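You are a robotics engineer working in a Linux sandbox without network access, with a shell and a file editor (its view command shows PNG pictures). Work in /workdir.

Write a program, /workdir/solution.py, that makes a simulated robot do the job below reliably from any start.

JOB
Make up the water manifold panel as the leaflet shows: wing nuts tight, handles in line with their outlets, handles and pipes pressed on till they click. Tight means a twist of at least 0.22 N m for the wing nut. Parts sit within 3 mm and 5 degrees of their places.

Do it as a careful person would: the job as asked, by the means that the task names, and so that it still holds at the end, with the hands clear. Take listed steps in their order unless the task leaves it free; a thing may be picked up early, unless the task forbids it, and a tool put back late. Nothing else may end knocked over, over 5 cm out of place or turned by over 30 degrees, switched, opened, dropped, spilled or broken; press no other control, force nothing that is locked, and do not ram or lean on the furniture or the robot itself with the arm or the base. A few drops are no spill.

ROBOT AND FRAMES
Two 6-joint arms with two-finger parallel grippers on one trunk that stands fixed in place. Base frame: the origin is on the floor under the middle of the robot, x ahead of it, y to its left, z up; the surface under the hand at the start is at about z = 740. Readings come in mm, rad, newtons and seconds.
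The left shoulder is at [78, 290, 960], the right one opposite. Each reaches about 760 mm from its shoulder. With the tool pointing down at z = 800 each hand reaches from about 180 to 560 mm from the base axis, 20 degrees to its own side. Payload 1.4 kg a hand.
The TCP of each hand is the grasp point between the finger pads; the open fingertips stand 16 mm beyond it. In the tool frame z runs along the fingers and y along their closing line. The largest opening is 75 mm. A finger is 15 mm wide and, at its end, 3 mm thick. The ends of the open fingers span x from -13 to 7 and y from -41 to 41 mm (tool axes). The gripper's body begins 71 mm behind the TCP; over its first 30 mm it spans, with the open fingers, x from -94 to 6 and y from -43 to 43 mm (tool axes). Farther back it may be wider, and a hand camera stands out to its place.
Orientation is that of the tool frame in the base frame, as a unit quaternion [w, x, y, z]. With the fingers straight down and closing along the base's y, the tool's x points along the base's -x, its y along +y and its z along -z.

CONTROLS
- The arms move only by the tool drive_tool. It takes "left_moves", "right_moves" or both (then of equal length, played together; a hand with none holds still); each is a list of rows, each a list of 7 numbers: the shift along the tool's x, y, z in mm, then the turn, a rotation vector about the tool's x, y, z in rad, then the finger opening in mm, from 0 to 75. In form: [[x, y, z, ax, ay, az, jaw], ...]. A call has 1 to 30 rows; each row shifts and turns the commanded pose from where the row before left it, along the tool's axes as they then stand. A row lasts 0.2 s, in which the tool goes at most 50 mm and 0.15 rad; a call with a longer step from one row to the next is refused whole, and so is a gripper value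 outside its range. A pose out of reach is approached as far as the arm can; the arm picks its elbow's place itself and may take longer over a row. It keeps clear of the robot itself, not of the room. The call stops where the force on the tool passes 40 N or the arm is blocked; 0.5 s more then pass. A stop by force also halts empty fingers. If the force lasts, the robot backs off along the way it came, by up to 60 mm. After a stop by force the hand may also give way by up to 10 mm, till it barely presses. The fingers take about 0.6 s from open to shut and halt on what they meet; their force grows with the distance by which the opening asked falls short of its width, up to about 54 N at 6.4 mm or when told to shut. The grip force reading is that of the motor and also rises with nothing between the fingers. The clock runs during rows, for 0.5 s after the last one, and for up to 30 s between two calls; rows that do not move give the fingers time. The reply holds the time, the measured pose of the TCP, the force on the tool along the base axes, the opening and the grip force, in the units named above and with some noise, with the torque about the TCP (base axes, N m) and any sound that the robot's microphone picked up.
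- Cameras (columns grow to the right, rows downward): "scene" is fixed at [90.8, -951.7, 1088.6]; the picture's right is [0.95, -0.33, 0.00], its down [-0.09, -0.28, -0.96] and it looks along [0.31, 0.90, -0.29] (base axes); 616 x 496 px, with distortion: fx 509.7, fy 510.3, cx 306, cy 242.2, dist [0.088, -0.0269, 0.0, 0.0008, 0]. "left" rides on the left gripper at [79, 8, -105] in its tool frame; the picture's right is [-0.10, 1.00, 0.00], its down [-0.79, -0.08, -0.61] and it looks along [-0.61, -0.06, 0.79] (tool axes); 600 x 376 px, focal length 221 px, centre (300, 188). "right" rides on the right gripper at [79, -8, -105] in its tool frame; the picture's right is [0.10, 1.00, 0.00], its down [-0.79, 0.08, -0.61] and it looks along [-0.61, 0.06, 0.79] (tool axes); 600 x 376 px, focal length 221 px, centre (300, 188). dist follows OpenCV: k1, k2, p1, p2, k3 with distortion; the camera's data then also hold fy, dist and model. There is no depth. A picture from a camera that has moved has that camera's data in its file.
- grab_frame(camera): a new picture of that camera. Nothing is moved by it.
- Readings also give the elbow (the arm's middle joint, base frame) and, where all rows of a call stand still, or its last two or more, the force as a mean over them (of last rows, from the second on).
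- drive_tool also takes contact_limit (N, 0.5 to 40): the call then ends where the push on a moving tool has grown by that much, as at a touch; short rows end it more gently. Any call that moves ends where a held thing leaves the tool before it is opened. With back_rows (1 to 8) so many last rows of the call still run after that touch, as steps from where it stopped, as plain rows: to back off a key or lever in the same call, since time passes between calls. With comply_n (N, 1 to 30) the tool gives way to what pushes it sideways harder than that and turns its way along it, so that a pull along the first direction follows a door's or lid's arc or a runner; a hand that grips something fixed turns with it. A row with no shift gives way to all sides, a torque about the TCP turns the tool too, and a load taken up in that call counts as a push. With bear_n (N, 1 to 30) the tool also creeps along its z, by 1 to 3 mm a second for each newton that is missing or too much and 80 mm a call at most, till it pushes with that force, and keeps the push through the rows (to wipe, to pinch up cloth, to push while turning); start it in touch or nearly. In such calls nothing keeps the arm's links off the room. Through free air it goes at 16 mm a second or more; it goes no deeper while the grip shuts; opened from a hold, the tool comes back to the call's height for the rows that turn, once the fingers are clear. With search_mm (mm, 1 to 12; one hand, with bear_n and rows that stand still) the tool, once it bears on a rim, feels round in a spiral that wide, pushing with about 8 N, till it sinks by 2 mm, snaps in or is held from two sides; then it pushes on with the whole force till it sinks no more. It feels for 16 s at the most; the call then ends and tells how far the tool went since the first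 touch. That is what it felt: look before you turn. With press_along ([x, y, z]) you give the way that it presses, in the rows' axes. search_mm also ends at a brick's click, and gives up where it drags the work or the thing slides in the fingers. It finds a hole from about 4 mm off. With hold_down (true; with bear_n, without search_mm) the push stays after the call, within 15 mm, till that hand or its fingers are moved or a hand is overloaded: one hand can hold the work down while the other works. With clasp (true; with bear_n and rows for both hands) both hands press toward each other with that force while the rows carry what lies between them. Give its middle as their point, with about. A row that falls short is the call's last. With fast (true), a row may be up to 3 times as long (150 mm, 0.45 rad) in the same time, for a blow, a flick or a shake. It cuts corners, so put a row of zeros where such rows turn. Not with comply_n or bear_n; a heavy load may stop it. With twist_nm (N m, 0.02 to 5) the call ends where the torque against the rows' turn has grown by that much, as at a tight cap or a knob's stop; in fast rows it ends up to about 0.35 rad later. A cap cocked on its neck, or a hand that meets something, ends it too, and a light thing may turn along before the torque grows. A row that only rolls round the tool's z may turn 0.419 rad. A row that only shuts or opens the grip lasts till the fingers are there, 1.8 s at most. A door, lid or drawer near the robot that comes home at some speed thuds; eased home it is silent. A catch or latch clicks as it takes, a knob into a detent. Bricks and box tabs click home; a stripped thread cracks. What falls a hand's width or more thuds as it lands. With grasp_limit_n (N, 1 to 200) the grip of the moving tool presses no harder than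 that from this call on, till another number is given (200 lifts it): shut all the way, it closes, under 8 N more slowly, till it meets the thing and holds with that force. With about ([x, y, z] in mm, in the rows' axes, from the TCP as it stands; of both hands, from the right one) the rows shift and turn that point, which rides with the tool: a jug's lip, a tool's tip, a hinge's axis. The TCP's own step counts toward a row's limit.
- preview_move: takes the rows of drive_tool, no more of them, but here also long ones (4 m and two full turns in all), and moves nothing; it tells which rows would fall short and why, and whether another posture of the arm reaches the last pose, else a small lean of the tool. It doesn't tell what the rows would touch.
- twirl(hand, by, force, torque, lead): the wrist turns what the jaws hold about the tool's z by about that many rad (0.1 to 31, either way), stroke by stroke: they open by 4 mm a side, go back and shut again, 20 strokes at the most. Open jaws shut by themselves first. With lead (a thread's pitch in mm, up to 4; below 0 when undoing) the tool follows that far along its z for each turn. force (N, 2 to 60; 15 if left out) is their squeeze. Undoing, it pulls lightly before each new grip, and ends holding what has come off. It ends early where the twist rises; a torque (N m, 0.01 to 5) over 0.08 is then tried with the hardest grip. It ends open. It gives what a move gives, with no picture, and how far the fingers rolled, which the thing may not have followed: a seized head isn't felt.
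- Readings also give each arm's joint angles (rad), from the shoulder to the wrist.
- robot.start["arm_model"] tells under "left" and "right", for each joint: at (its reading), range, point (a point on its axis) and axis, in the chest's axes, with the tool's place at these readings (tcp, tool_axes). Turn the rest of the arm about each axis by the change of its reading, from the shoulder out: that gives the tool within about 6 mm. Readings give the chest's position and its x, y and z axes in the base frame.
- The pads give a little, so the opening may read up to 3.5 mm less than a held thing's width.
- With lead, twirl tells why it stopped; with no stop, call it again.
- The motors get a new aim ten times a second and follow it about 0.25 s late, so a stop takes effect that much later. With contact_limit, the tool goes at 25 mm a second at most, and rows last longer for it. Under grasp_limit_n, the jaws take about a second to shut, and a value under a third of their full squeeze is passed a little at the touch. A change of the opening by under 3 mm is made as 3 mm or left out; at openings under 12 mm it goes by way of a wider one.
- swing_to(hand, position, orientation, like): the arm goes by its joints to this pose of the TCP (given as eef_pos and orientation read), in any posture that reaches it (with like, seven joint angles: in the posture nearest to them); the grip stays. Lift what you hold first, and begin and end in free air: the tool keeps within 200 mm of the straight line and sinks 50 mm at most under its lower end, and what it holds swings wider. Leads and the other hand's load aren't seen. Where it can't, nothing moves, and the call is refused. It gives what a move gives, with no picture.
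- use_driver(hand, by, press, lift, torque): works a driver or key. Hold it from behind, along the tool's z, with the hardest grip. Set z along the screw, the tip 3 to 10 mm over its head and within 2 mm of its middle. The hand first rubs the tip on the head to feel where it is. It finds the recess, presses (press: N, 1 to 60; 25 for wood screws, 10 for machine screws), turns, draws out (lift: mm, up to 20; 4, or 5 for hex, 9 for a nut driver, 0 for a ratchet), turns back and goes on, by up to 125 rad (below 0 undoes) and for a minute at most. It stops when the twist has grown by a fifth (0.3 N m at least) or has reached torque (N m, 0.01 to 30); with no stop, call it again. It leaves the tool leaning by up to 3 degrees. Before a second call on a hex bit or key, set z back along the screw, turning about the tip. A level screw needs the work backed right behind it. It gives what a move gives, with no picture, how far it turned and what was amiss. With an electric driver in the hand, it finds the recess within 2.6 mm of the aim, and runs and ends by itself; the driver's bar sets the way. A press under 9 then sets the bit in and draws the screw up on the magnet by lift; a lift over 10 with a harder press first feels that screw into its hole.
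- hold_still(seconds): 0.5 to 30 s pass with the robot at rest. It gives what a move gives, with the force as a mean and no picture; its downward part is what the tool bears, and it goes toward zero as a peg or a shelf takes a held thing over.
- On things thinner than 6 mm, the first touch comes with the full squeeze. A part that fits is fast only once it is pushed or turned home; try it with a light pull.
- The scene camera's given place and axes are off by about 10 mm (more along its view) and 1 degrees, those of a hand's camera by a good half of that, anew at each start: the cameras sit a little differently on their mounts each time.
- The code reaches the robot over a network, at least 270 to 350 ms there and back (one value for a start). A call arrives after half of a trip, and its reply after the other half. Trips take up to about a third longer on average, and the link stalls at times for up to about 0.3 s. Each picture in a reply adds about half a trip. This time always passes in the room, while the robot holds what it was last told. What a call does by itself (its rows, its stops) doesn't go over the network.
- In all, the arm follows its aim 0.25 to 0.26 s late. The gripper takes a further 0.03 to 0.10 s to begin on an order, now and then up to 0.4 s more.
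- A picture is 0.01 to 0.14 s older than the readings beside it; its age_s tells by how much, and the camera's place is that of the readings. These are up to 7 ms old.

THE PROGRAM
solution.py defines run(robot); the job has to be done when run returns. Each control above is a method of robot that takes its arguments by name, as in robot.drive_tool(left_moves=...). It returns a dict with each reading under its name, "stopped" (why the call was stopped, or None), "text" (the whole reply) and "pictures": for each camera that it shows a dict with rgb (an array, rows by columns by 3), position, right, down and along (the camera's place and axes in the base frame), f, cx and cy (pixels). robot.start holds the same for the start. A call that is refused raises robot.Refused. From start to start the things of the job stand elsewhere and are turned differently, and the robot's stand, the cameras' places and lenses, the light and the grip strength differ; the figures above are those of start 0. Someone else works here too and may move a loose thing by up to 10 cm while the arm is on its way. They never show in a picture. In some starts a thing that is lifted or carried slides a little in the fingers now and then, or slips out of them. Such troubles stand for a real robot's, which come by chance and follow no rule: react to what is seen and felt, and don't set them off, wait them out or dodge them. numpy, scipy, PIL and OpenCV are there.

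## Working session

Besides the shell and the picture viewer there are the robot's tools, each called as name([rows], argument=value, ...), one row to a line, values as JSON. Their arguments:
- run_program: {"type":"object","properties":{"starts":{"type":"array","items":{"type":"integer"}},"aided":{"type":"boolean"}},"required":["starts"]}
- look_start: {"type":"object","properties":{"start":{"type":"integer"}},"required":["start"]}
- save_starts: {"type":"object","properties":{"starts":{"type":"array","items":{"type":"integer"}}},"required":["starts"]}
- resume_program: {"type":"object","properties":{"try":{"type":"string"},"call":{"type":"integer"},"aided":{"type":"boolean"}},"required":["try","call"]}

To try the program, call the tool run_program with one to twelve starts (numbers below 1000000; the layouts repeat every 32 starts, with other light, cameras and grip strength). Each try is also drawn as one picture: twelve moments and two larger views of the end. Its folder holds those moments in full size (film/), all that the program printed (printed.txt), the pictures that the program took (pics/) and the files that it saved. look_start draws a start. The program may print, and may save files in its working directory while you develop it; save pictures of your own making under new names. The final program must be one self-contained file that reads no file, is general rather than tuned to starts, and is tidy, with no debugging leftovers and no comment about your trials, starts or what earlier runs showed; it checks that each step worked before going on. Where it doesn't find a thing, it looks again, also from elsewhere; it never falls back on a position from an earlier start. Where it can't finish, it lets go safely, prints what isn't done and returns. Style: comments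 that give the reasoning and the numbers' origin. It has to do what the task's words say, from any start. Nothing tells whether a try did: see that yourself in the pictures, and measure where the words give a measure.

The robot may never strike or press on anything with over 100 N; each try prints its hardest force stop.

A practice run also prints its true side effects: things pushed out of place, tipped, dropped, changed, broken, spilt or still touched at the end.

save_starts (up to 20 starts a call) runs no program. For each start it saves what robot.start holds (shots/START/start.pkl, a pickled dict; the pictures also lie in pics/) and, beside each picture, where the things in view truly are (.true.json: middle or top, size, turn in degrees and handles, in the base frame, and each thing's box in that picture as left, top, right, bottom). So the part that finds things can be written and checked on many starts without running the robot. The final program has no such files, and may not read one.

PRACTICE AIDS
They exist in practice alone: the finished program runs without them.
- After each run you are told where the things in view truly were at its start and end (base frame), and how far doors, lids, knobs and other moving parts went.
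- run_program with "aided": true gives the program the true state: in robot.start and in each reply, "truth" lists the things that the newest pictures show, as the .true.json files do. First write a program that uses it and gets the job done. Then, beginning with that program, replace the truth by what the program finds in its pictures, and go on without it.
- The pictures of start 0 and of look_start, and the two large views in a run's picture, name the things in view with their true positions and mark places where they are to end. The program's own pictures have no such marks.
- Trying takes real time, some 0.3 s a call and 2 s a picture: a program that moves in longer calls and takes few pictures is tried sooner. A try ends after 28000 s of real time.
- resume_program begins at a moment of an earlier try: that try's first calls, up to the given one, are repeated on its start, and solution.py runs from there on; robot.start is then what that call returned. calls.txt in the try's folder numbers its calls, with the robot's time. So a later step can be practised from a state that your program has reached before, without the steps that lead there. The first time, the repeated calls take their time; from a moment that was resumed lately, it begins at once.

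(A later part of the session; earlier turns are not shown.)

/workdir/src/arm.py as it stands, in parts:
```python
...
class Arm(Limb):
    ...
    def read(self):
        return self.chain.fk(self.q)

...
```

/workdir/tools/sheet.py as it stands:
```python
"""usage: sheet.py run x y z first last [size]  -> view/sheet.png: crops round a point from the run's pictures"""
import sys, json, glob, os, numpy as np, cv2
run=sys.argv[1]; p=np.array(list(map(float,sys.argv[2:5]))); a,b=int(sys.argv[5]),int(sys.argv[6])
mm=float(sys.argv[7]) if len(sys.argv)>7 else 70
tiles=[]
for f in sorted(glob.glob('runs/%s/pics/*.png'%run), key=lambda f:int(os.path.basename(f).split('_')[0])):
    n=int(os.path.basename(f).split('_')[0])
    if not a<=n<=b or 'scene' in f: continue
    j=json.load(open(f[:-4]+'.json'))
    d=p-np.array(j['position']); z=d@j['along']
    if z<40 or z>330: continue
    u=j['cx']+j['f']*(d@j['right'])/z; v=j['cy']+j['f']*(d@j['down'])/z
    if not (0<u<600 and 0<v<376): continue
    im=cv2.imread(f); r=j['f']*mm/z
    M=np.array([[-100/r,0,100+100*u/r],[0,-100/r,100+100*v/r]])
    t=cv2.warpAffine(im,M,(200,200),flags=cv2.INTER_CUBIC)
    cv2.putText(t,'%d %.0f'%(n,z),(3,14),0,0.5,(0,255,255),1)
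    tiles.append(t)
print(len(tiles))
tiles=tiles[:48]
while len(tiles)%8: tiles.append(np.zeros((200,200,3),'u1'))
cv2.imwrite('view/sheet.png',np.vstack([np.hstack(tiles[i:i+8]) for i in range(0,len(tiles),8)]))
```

View /workdir/view/sheet_b.png

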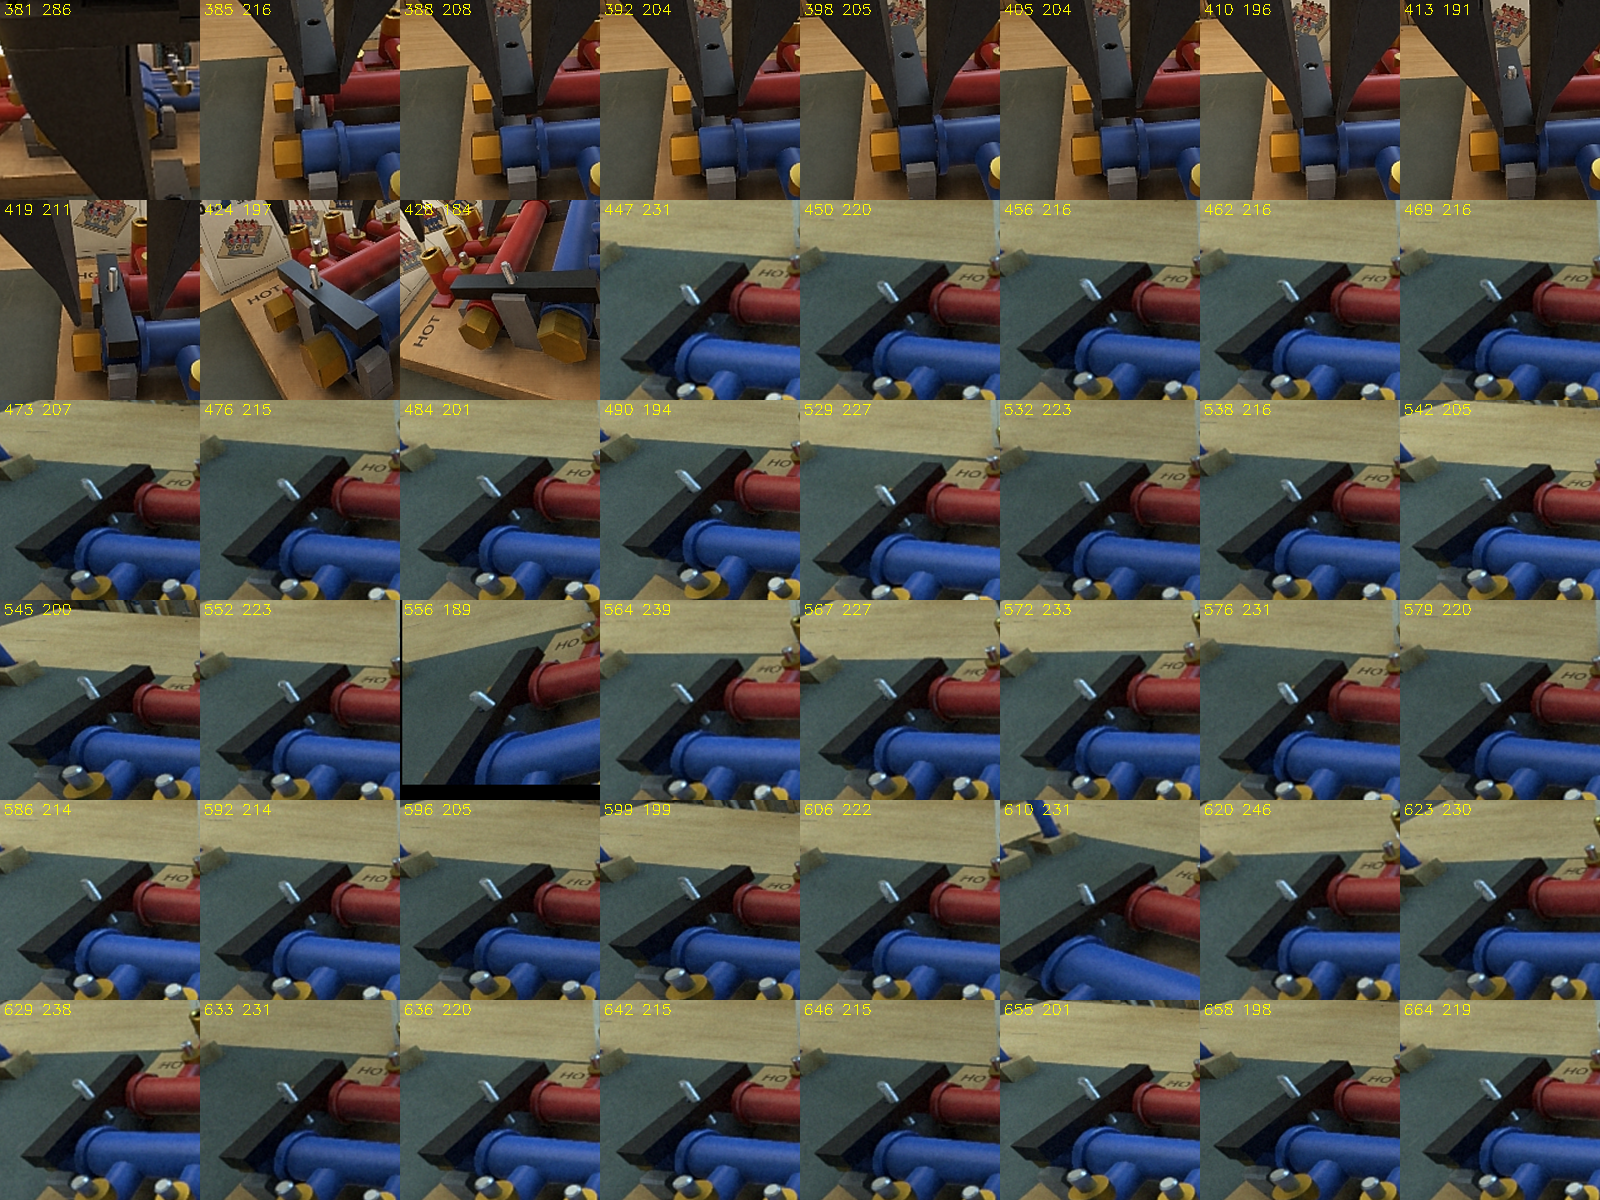

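```bash
cd /workdir; python tools/sheet.py 039_start1000 553 -184 818 445 720 70; cp view/sheet.png view/sheet_a.png; python tools/sheet.py 039_start1000 553 -184 818 690 1010 70;  cp view/sheet.png view/sheet_b.png
```

```text
57
61
```

View /workdir/view/sheet_a.png

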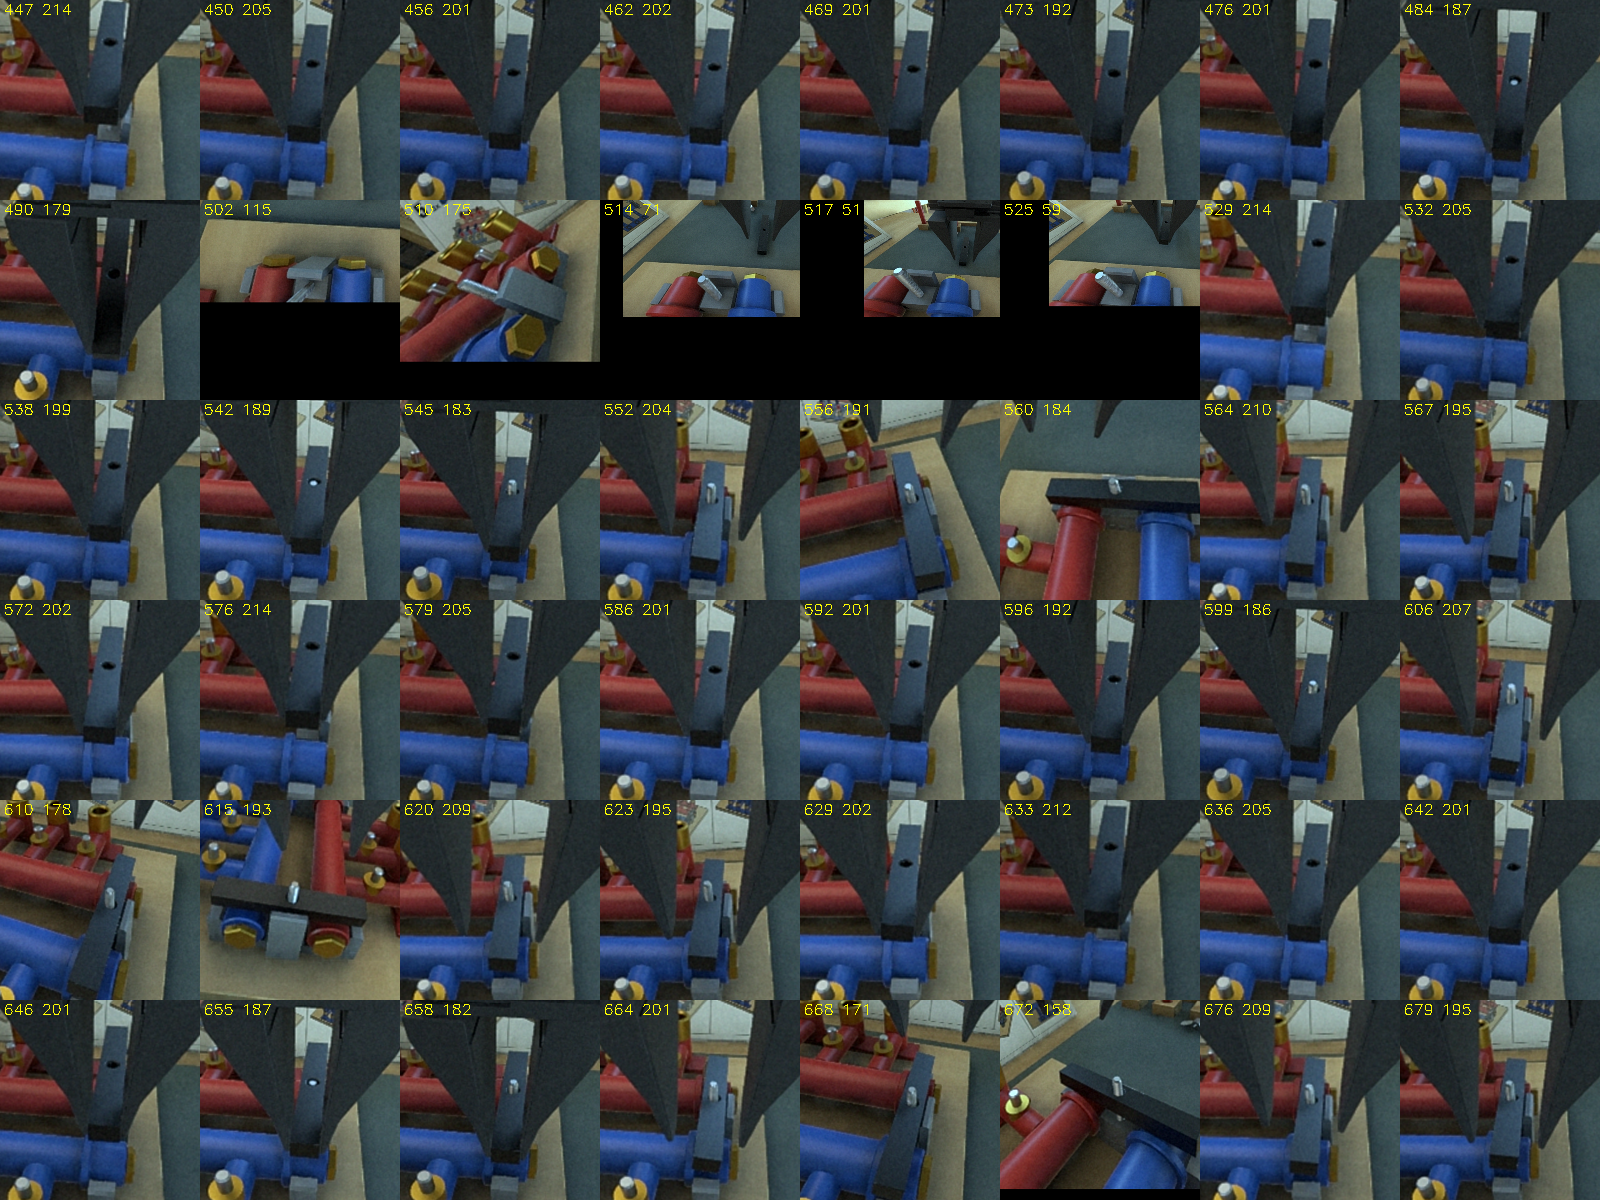

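View /workdir/view/sheet_b.png

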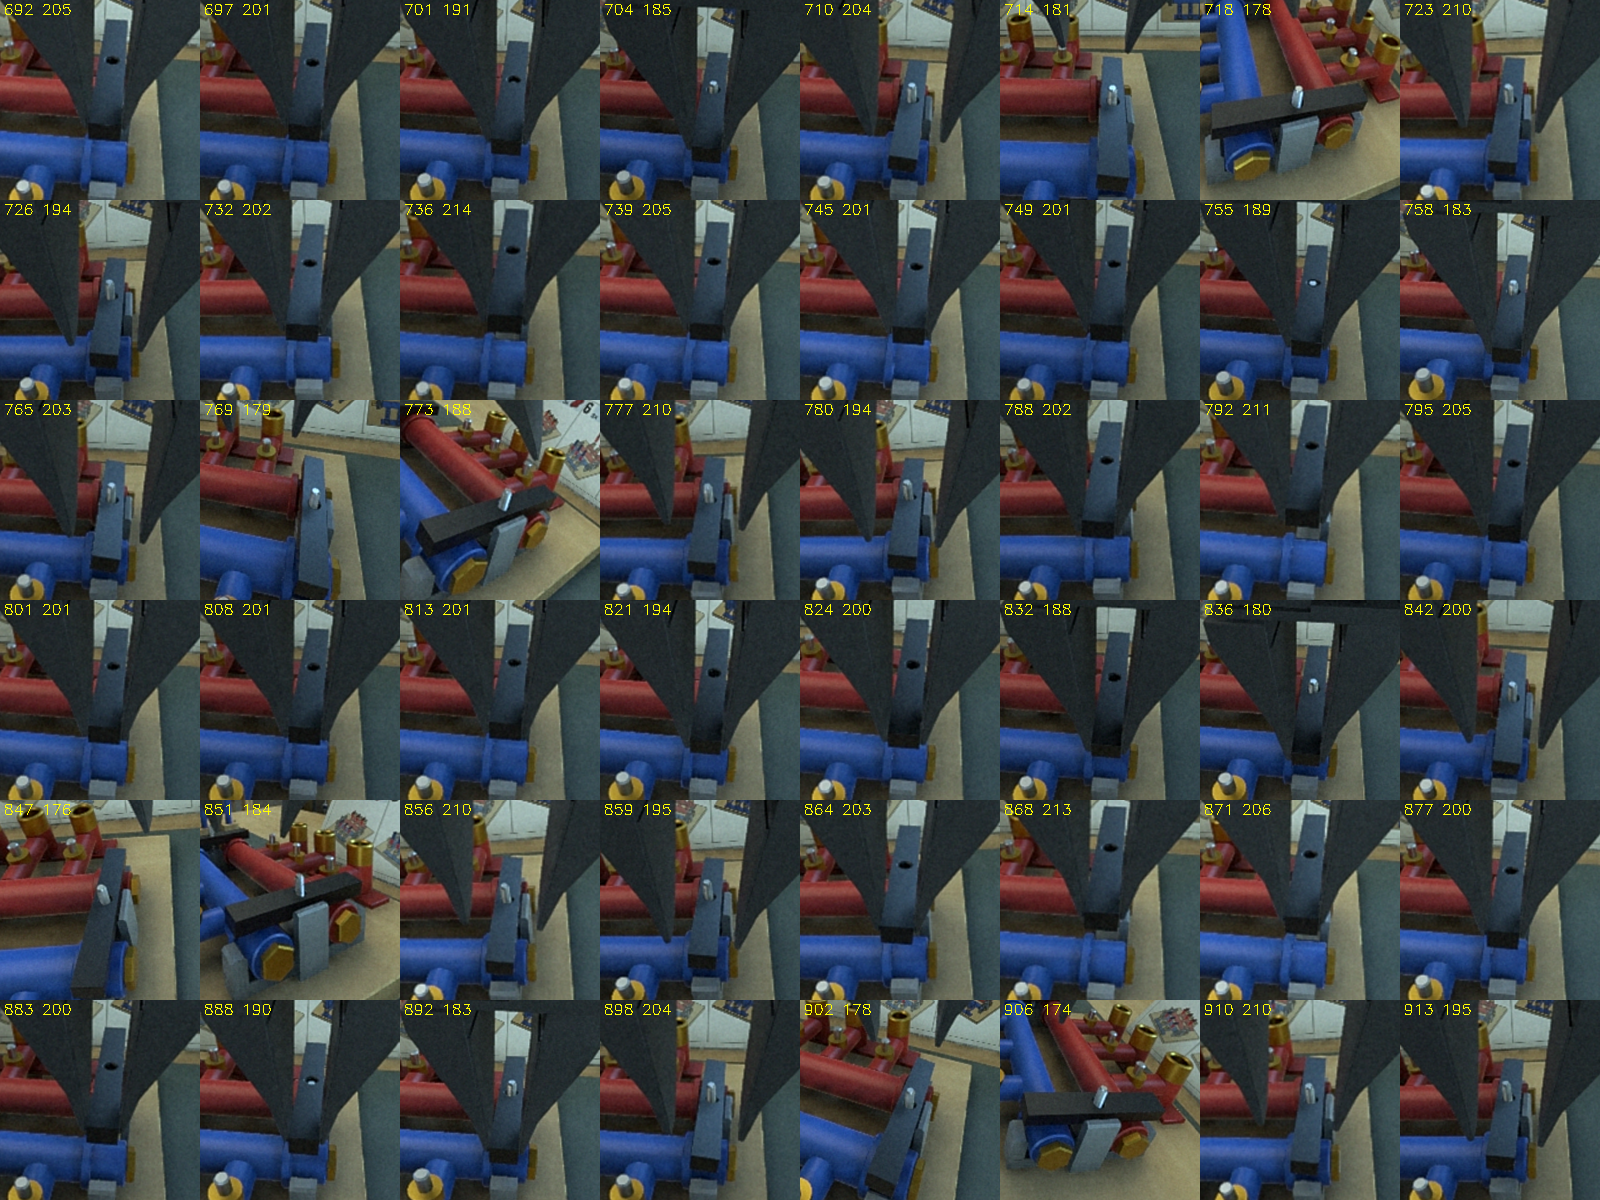

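```bash
cd /workdir; python - <<'EOF'
import re
s=open('tools/sheet.py').read()
s=s.replace("if z<40 or z>330: continue","if z<40 or z>330: continue\n    if len(sys.argv)>8 and abs(d@j['right'])>float(sys.argv[8]): continue")
open('tools/sheet.py','w').write(s)
EOF
python tools/sheet.py 039_start1000 553 -184 836 1000 1660 42 45; cp view/sheet.png view/sheet_a.png; python tools/sheet.py 039_start1000 551 -2 836 1000 2000 42 45;  cp view/sheet.png view/sheet_b.png
```

```text
1
61
```

View /workdir/view/sheet_a.png

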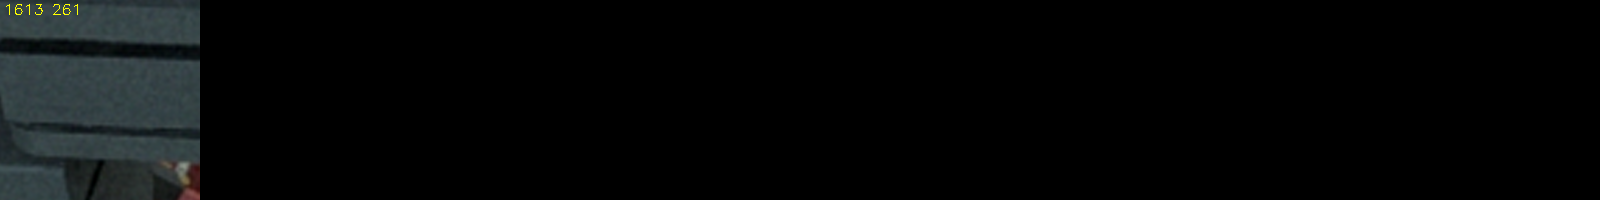

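View /workdir/view/sheet_b.png

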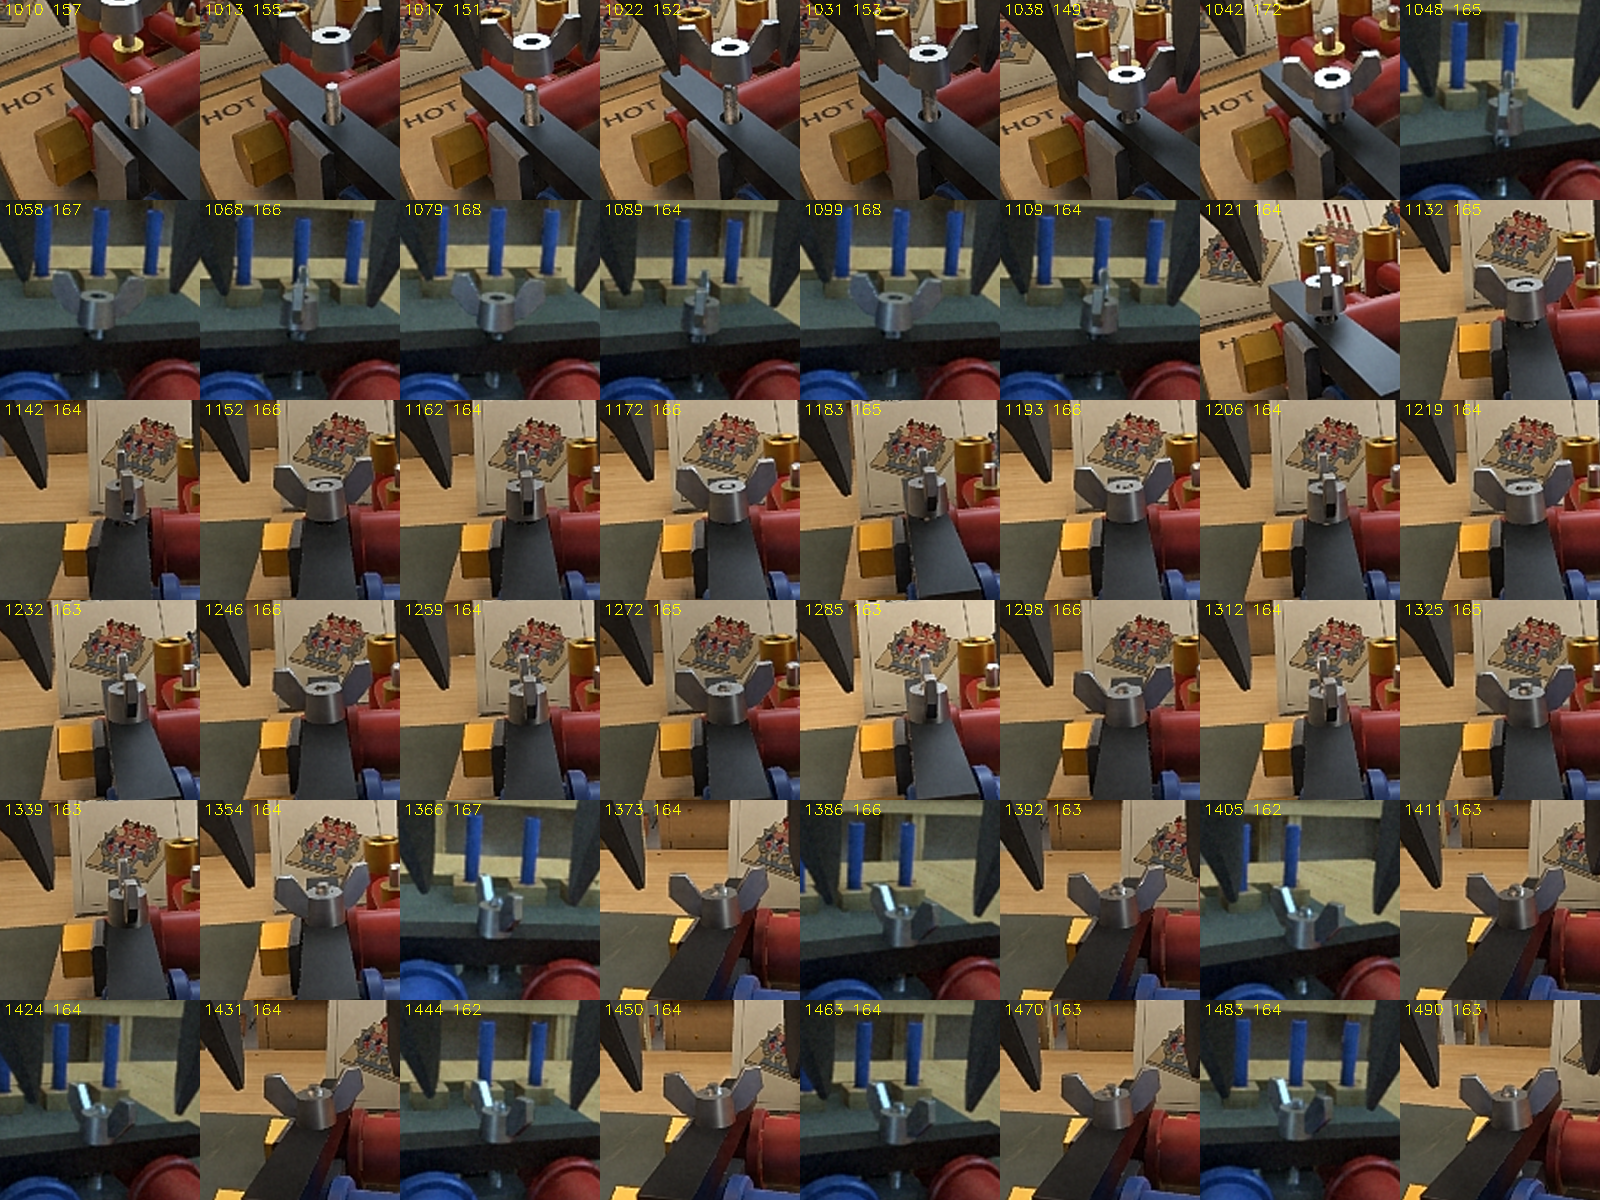

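```bash
cd /workdir; python tools/sheet.py 039_start1000 551 -2 836 1335 1625 60 70; awk '$1>=1290 && $1<=1420 {printf "%s:%s:%s ", $1,$2,substr($4,1,1)}' runs/039_start1000/calls.txt; echo; grep -h -i "twist\|peak" runs/038_start72/trace.txt | tail -30 | cut -c1-200; cat exp/full.py | head -60
```

```text
26
1290:2684.8:d 1291:2686.3:s 1292:2692.0:d 1293:2693.2:s 1294:2699.7:d 1295:2700.8:d 1296:2701.1:g 1297:2703.6:s 1298:2709.3:d 1299:2710.5:s 1300:2717.2:d 1301:2718.3:d 1302:2718.7:g 1303:2722.2:d 1304:2724.2:d 1305:2726.6:d 1306:2728.7:d 1307:2730.0:d 1308:2731.8:d 1309:2734.1:d 1310:2735.7:s 1311:2741.6:d 1312:2742.7:s 1313:2749.0:d 1314:2750.1:d 1315:2750.5:g 1316:2753.1:s 1317:2758.8:d 1318:2760.0:s 1319:2766.7:d 1320:2767.7:d 1321:2768.1:g 1322:2771.6:d 1323:2773.5:d 1324:2776.3:d 1325:2778.7:d 1326:2780.0:d 1327:2781.7:d 1328:2784.0:d 1329:2785.6:s 1330:2791.5:d 1331:2792.7:s 1332:2799.2:d 1333:2800.3:d 1334:2800.7:g 1335:2803.3:s 1336:2809.2:d 1337:2810.4:s 1338:2817.2:d 1339:2818.2:d 1340:2818.6:g 1341:2822.1:d 1342:2824.1:d 1343:2826.6:d 1344:2828.7:d 1345:2830.0:d 1346:2831.4:d 1347:2833.9:d 1348:2835.4:s 1349:2841.3:d 1350:2842.5:s 1351:2848.8:d 1352:2849.9:d 1353:2850.2:g 1354:2852.7:s 1355:2858.3:d 1356:2859.5:s 1357:2866.2:d 1358:2867.3:d 1359:2867.7:g 1360:2871.1:d 1361:2873.0:d 1362:2875.8:d 1363:2877.7:d 1364:2878.9:d 1365:2880.5:d 1366:2882.8:d 1367:2884.2:s 1368:2890.1:d 1369:2891.3:s 1370:2897.6:d 1371:2898.7:d 1372:2899.1:g 1373:2902.0:s 1374:2907.7:d 1375:2908.8:s 1376:2915.6:d 1377:2916.6:d 1378:2917.0:g 1379:2920.6:d 1380:2922.6:d 1381:2925.4:d 1382:2927.6:d 1383:2928.8:d 1384:2930.5:d 1385:2932.8:d 1386:2934.6:s 1387:2940.2:d 1388:2941.4:s 1389:2947.7:d 1390:2948.8:d 1391:2949.2:g 1392:2951.9:s 1393:2957.6:d 1394:2958.8:s 1395:2965.9:d 1396:2966.9:d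 1397:2968.0:d 1398:2968.3:g 1399:2971.9:d 1400:2973.4:d 1401:2975.7:d 1402:2977.7:d 1403:2979.0:d 1404:2980.7:d 1405:2983.0:d 1406:2984.6:s 1407:2990.5:d 1408:2991.7:s 1409:2998.0:d 1410:2999.0:d 1411:2999.4:g 1412:3002.3:s 1413:3007.9:d 1414:3009.2:s 1415:3015.9:d 1416:3017.0:d 1417:3017.3:g 1418:3020.9:d 1419:3022.3:d 1420:3024.6:d 
_print = print; SEAT = [None]; NSTEP = [0]; TROUBLES = []
def rel(b, part):
    """truth of the part in the true panel's frame (middle), yaw and tilt"""
    T = b.robot.truth or []; P = [t for t in T if 'panel' in t['name']]
    if P: b.true_panel = P[0]
    if not hasattr(b, 'true_panel'): return ''
    P = b.true_panel; words = part.name.split(); c = [t for t in T if all(w in t['name'] for w in words)]
    if not c: return ''
    R = spin(UP, np.radians(P['yaw'] + 90)); mine = carry(inv(b.panel.T), part.middle[None])[0]
    f = lambda t: (np.array(t['centre']) - [*P['centre'][:2], 772]) @ R
    t = min(c, key=lambda t: np.linalg.norm(f(t) - mine))
    return 'true-est %s yaw %d tilt %d' % ((f(t) - mine).round(1), (t['yaw'] - P['yaw'] + 90) % 180 - 90, t['tilt']) if np.linalg.norm(f(t) - mine) < 30 else 'true?'
def ms(b, part, seat): s, t, y = b.miss(part, seat); return '%s t%.1f y%.1f' % (s.round(1), t, y)
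def job_hooks():
    global print
    def print(*a):
        say('PRINT', *a); TROUBLES.append(' '.join(map(str, a)).replace('Trouble: ', '')[:70])
    NOTE.append(lambda b, arm: (ms(b, arm.held, SEAT[0]) + ' ' + rel(b, arm.held)) if arm.held is not None and SEAT[0] is not None else rel(b, WATCH[0] or arm.held) if WATCH[0] or arm.held else '')
    @hook(Job, 'attempt')
    def _(f, b, step, *a):
        say('STEP', step.__name__, *[getattr(x, 'name', '') for x in a[:1]]); ok = f(b, step, *a)
        if ok and step.__name__ != 'park': NSTEP[0] += 1; mark(b, '%02d' % NSTEP[0])
        dump()
        if len(TROUBLES) >= MOST[0] or os.path.exists('/workdir/STOP') or os.path.exists('STOP'): raise KeyboardInterrupt
        return ok
    @hook(Hands, 'route')
    def _(f, b, part, *a):
        t = time.time(); r = f(b, part, *a)
        say('ROUTE', part.name, part.middle.round(), 'tilt %.0f cost %.1f' % (np.degrees(np.arccos(part.T[2, 2].clip(-1, 1))), r.cost), r.arm.hand, 'w', part.kind.width[r.way], 'd', part.kind.depth[r.way], 'lean', np.degrees([lean_of(part.T @ r.pick), lean_of(r.target @ r.hold)]).round(), 'goal', r.goal, r.target[:3, 3].round(), '%.0fs' % (time.time() - t)); return r
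    @hook(Hands, 'shove')
    def _(f, b, part): say('SHOVE', part.name, part.middle.round()); f(b, part); say('SHOVED', part.middle.round())
    @hook(Hands, 'take')
    def _(f, b, r): SEAT[0] = None; ROUTE[0] = r; f(b, r); ROUTE[0] = None
    @hook(Arm, 'grip')
    def _(f, a, o):
        r = ROUTE[0]; e = err(a.T, r.part.T @ r.pick) if r and o == 0 else None; f(a, o)
        if e is not None: say(' grip', e, a.opening)
    @hook(Hands, 'offer')
    def _(f, b, arm, seat, mouth): SEAT[0] = seat; f(b, arm, seat, mouth)
    @hook(Arm, 'settle')
    def _(f, a, T, shake=3):
        f(a, T, shake)
        if shake < 2: say(' down' if shake else ' press', ms(BENCH[0], a.held, SEAT[0]) if SEAT[0] is not None and a.held else err(a.T, T), 'push %.0f' % (((a.held.kind.mass if a.held else 0) - a.load) * 9.81), 'F', a.reply.get(a.hand + '_mean force', a.reply[a.hand + '_force']), a.sounds)
        else: say(' settle', a.hand[0], err(a.T, T), 'lead', ((a.lead - a.sag(a.q)) * 1000).round(), *(['trim', (a.trim * np.ones(6) * 1000).round()] if a.load > 0 else []))
    @hook(Arm, 'take_aim')
    def _(f, a):
        T, t = a.T, a.reply['time']; f(a)
        if apart(T, a.T)[0] > 3 or a.reply['time'] == t: say(' AIM moved', err(a.T, T), a.reply['time'] - t)
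    @hook(Job, 'check')
    def _(f, b, part, seat, *a): say('CHECK', part.name, ms(b, part, seat), rel(b, part)); f(b, part, seat, *a)
    @hook(Job, 'plan_stroke')
    def _(f, b, nut, snug):
        p = f(b, nut, snug); PLAN[0] = '%s w%.0f d%.0f lean %.0f plan %.2f' % (p[0].hand[0], nut.kind.width[p[1]], nut.kind.depth[p[1]], np.degrees(lean_of(nut.T @ p[2])), p[3][-1]); return p
    @hook(Job, 'stroke')
    def _(f, b, nut, snug):
        FOLLOW[0] = ''; out = f(b, nut, snug); say('STROKE', PLAN[0], out, 'z %.1f' % (inv(b.panel.T) @ nut.T)[2, 3], FOLLOW[0]); return out
    @hook(Arm, 'follow')
    def _(f, a, way, **how):
        out = f(a, way, **how); FOLLOW[0] += ' %.0fN/%.2f' % (np.linalg.norm(a.reply[a.hand + '_force']), a.reply[a.hand + '_ft_torque'][2]); return out
MOST = [14]; RESUME = [None]; ROUTE = [None]; PLAN = [None]; FOLLOW = ['']
```

View /workdir/view/sheet.png

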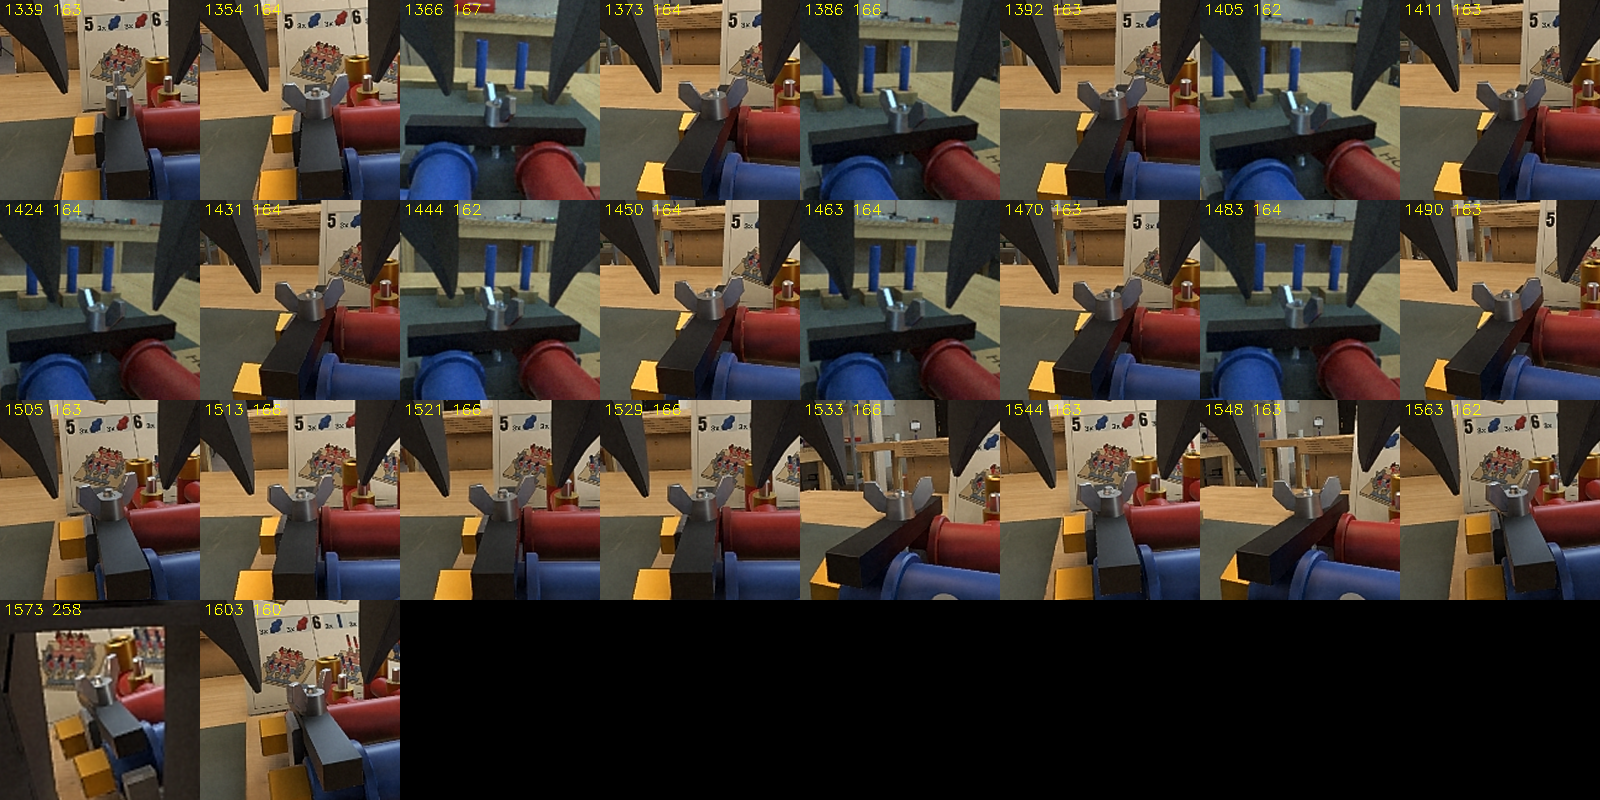

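```bash
cd /workdir; diff -r src bak/ctx22_before_src; cat tools/mk.sh; cat src/head.py
```

```text
diff -r src/plan.py bak/ctx22_before_src/plan.py
23c23
<     def __init__(self, name, shape, rests, same, pinches, least=0.35, mass=0.0, topples=False, odd_rests=(), leans=()):
---
>     def __init__(self, name, shape, rests, same, pinches, least=0.35, mass=0.0, topples=False, odd_rests=()):
30c30
<         grips, angles = [], np.r_[0:360:10, leans, np.negative(leans)]
---
>         grips = []
33c33
<                 for z in round_about(y, unit(np.cross(y, np.cross(y, Z)) if abs(y[2]) < 0.9 else X), angles):
---
>                 for z in round_about(y, unit(np.cross(y, np.cross(y, Z)) if abs(y[2]) < 0.9 else X), range(0, 360, 10)):
98c98
<                 [np.eye(3), spin(Z, np.pi)], pinches, odd_rests=[spin(Y, np.pi / 2)], leans=LEANS)
---
>                 [np.eye(3), spin(Z, np.pi)], pinches, odd_rests=[spin(Y, np.pi / 2)])
#!/bin/sh
# mk.sh [experiment]: builds solution.py (with the development hooks if an experiment is named)
cd /workdir
F=""; for f in head kin solid shapes world find space arm plan work hands job; do [ -f src/$f.py ] && F="$F src/$f.py"; done
if [ -n "$1" ]; then cat $F exp/debug.py $(for e in "$@"; do echo exp/$e.py; done) > solution.py; else cat $F > solution.py; fi
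python3 -m py_compile solution.py
"""Makes up the water manifold panel in the leaflet's order: manifolds, clamp bars, wing nuts, handles, pipes.

The readings are some millimetres and degrees off, and the parts fit to about one millimetre, so
nothing is aimed by the readings alone. All things are modelled as solids, and one Kalman filter
holds their poses together with each arm's errors. Each picture of a hand's camera corrects both by
matching the models' edges, which puts a held part and its seat into one frame just before they meet.

A part that lies the wrong way is set down and gripped anew till a hand can seat it. Each step is
checked by a picture, a click or the twist; one that fails raises Trouble, and the program then
empties the hands, looks again and takes the step up anew. Units are mm, rad, N and kg.
"""
from collections import Counter
from contextlib import suppress

import cv2
import numpy as np
from numpy.linalg import inv
from scipy.linalg import block_diag
from scipy.ndimage import gaussian_filter1d, maximum_filter1d
from scipy.spatial import ConvexHull
from scipy.spatial.distance import cdist
from scipy.spatial.transform import Rotation as Rot

DICE = np.random.default_rng(1)   # for the searches that go by random trials
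```

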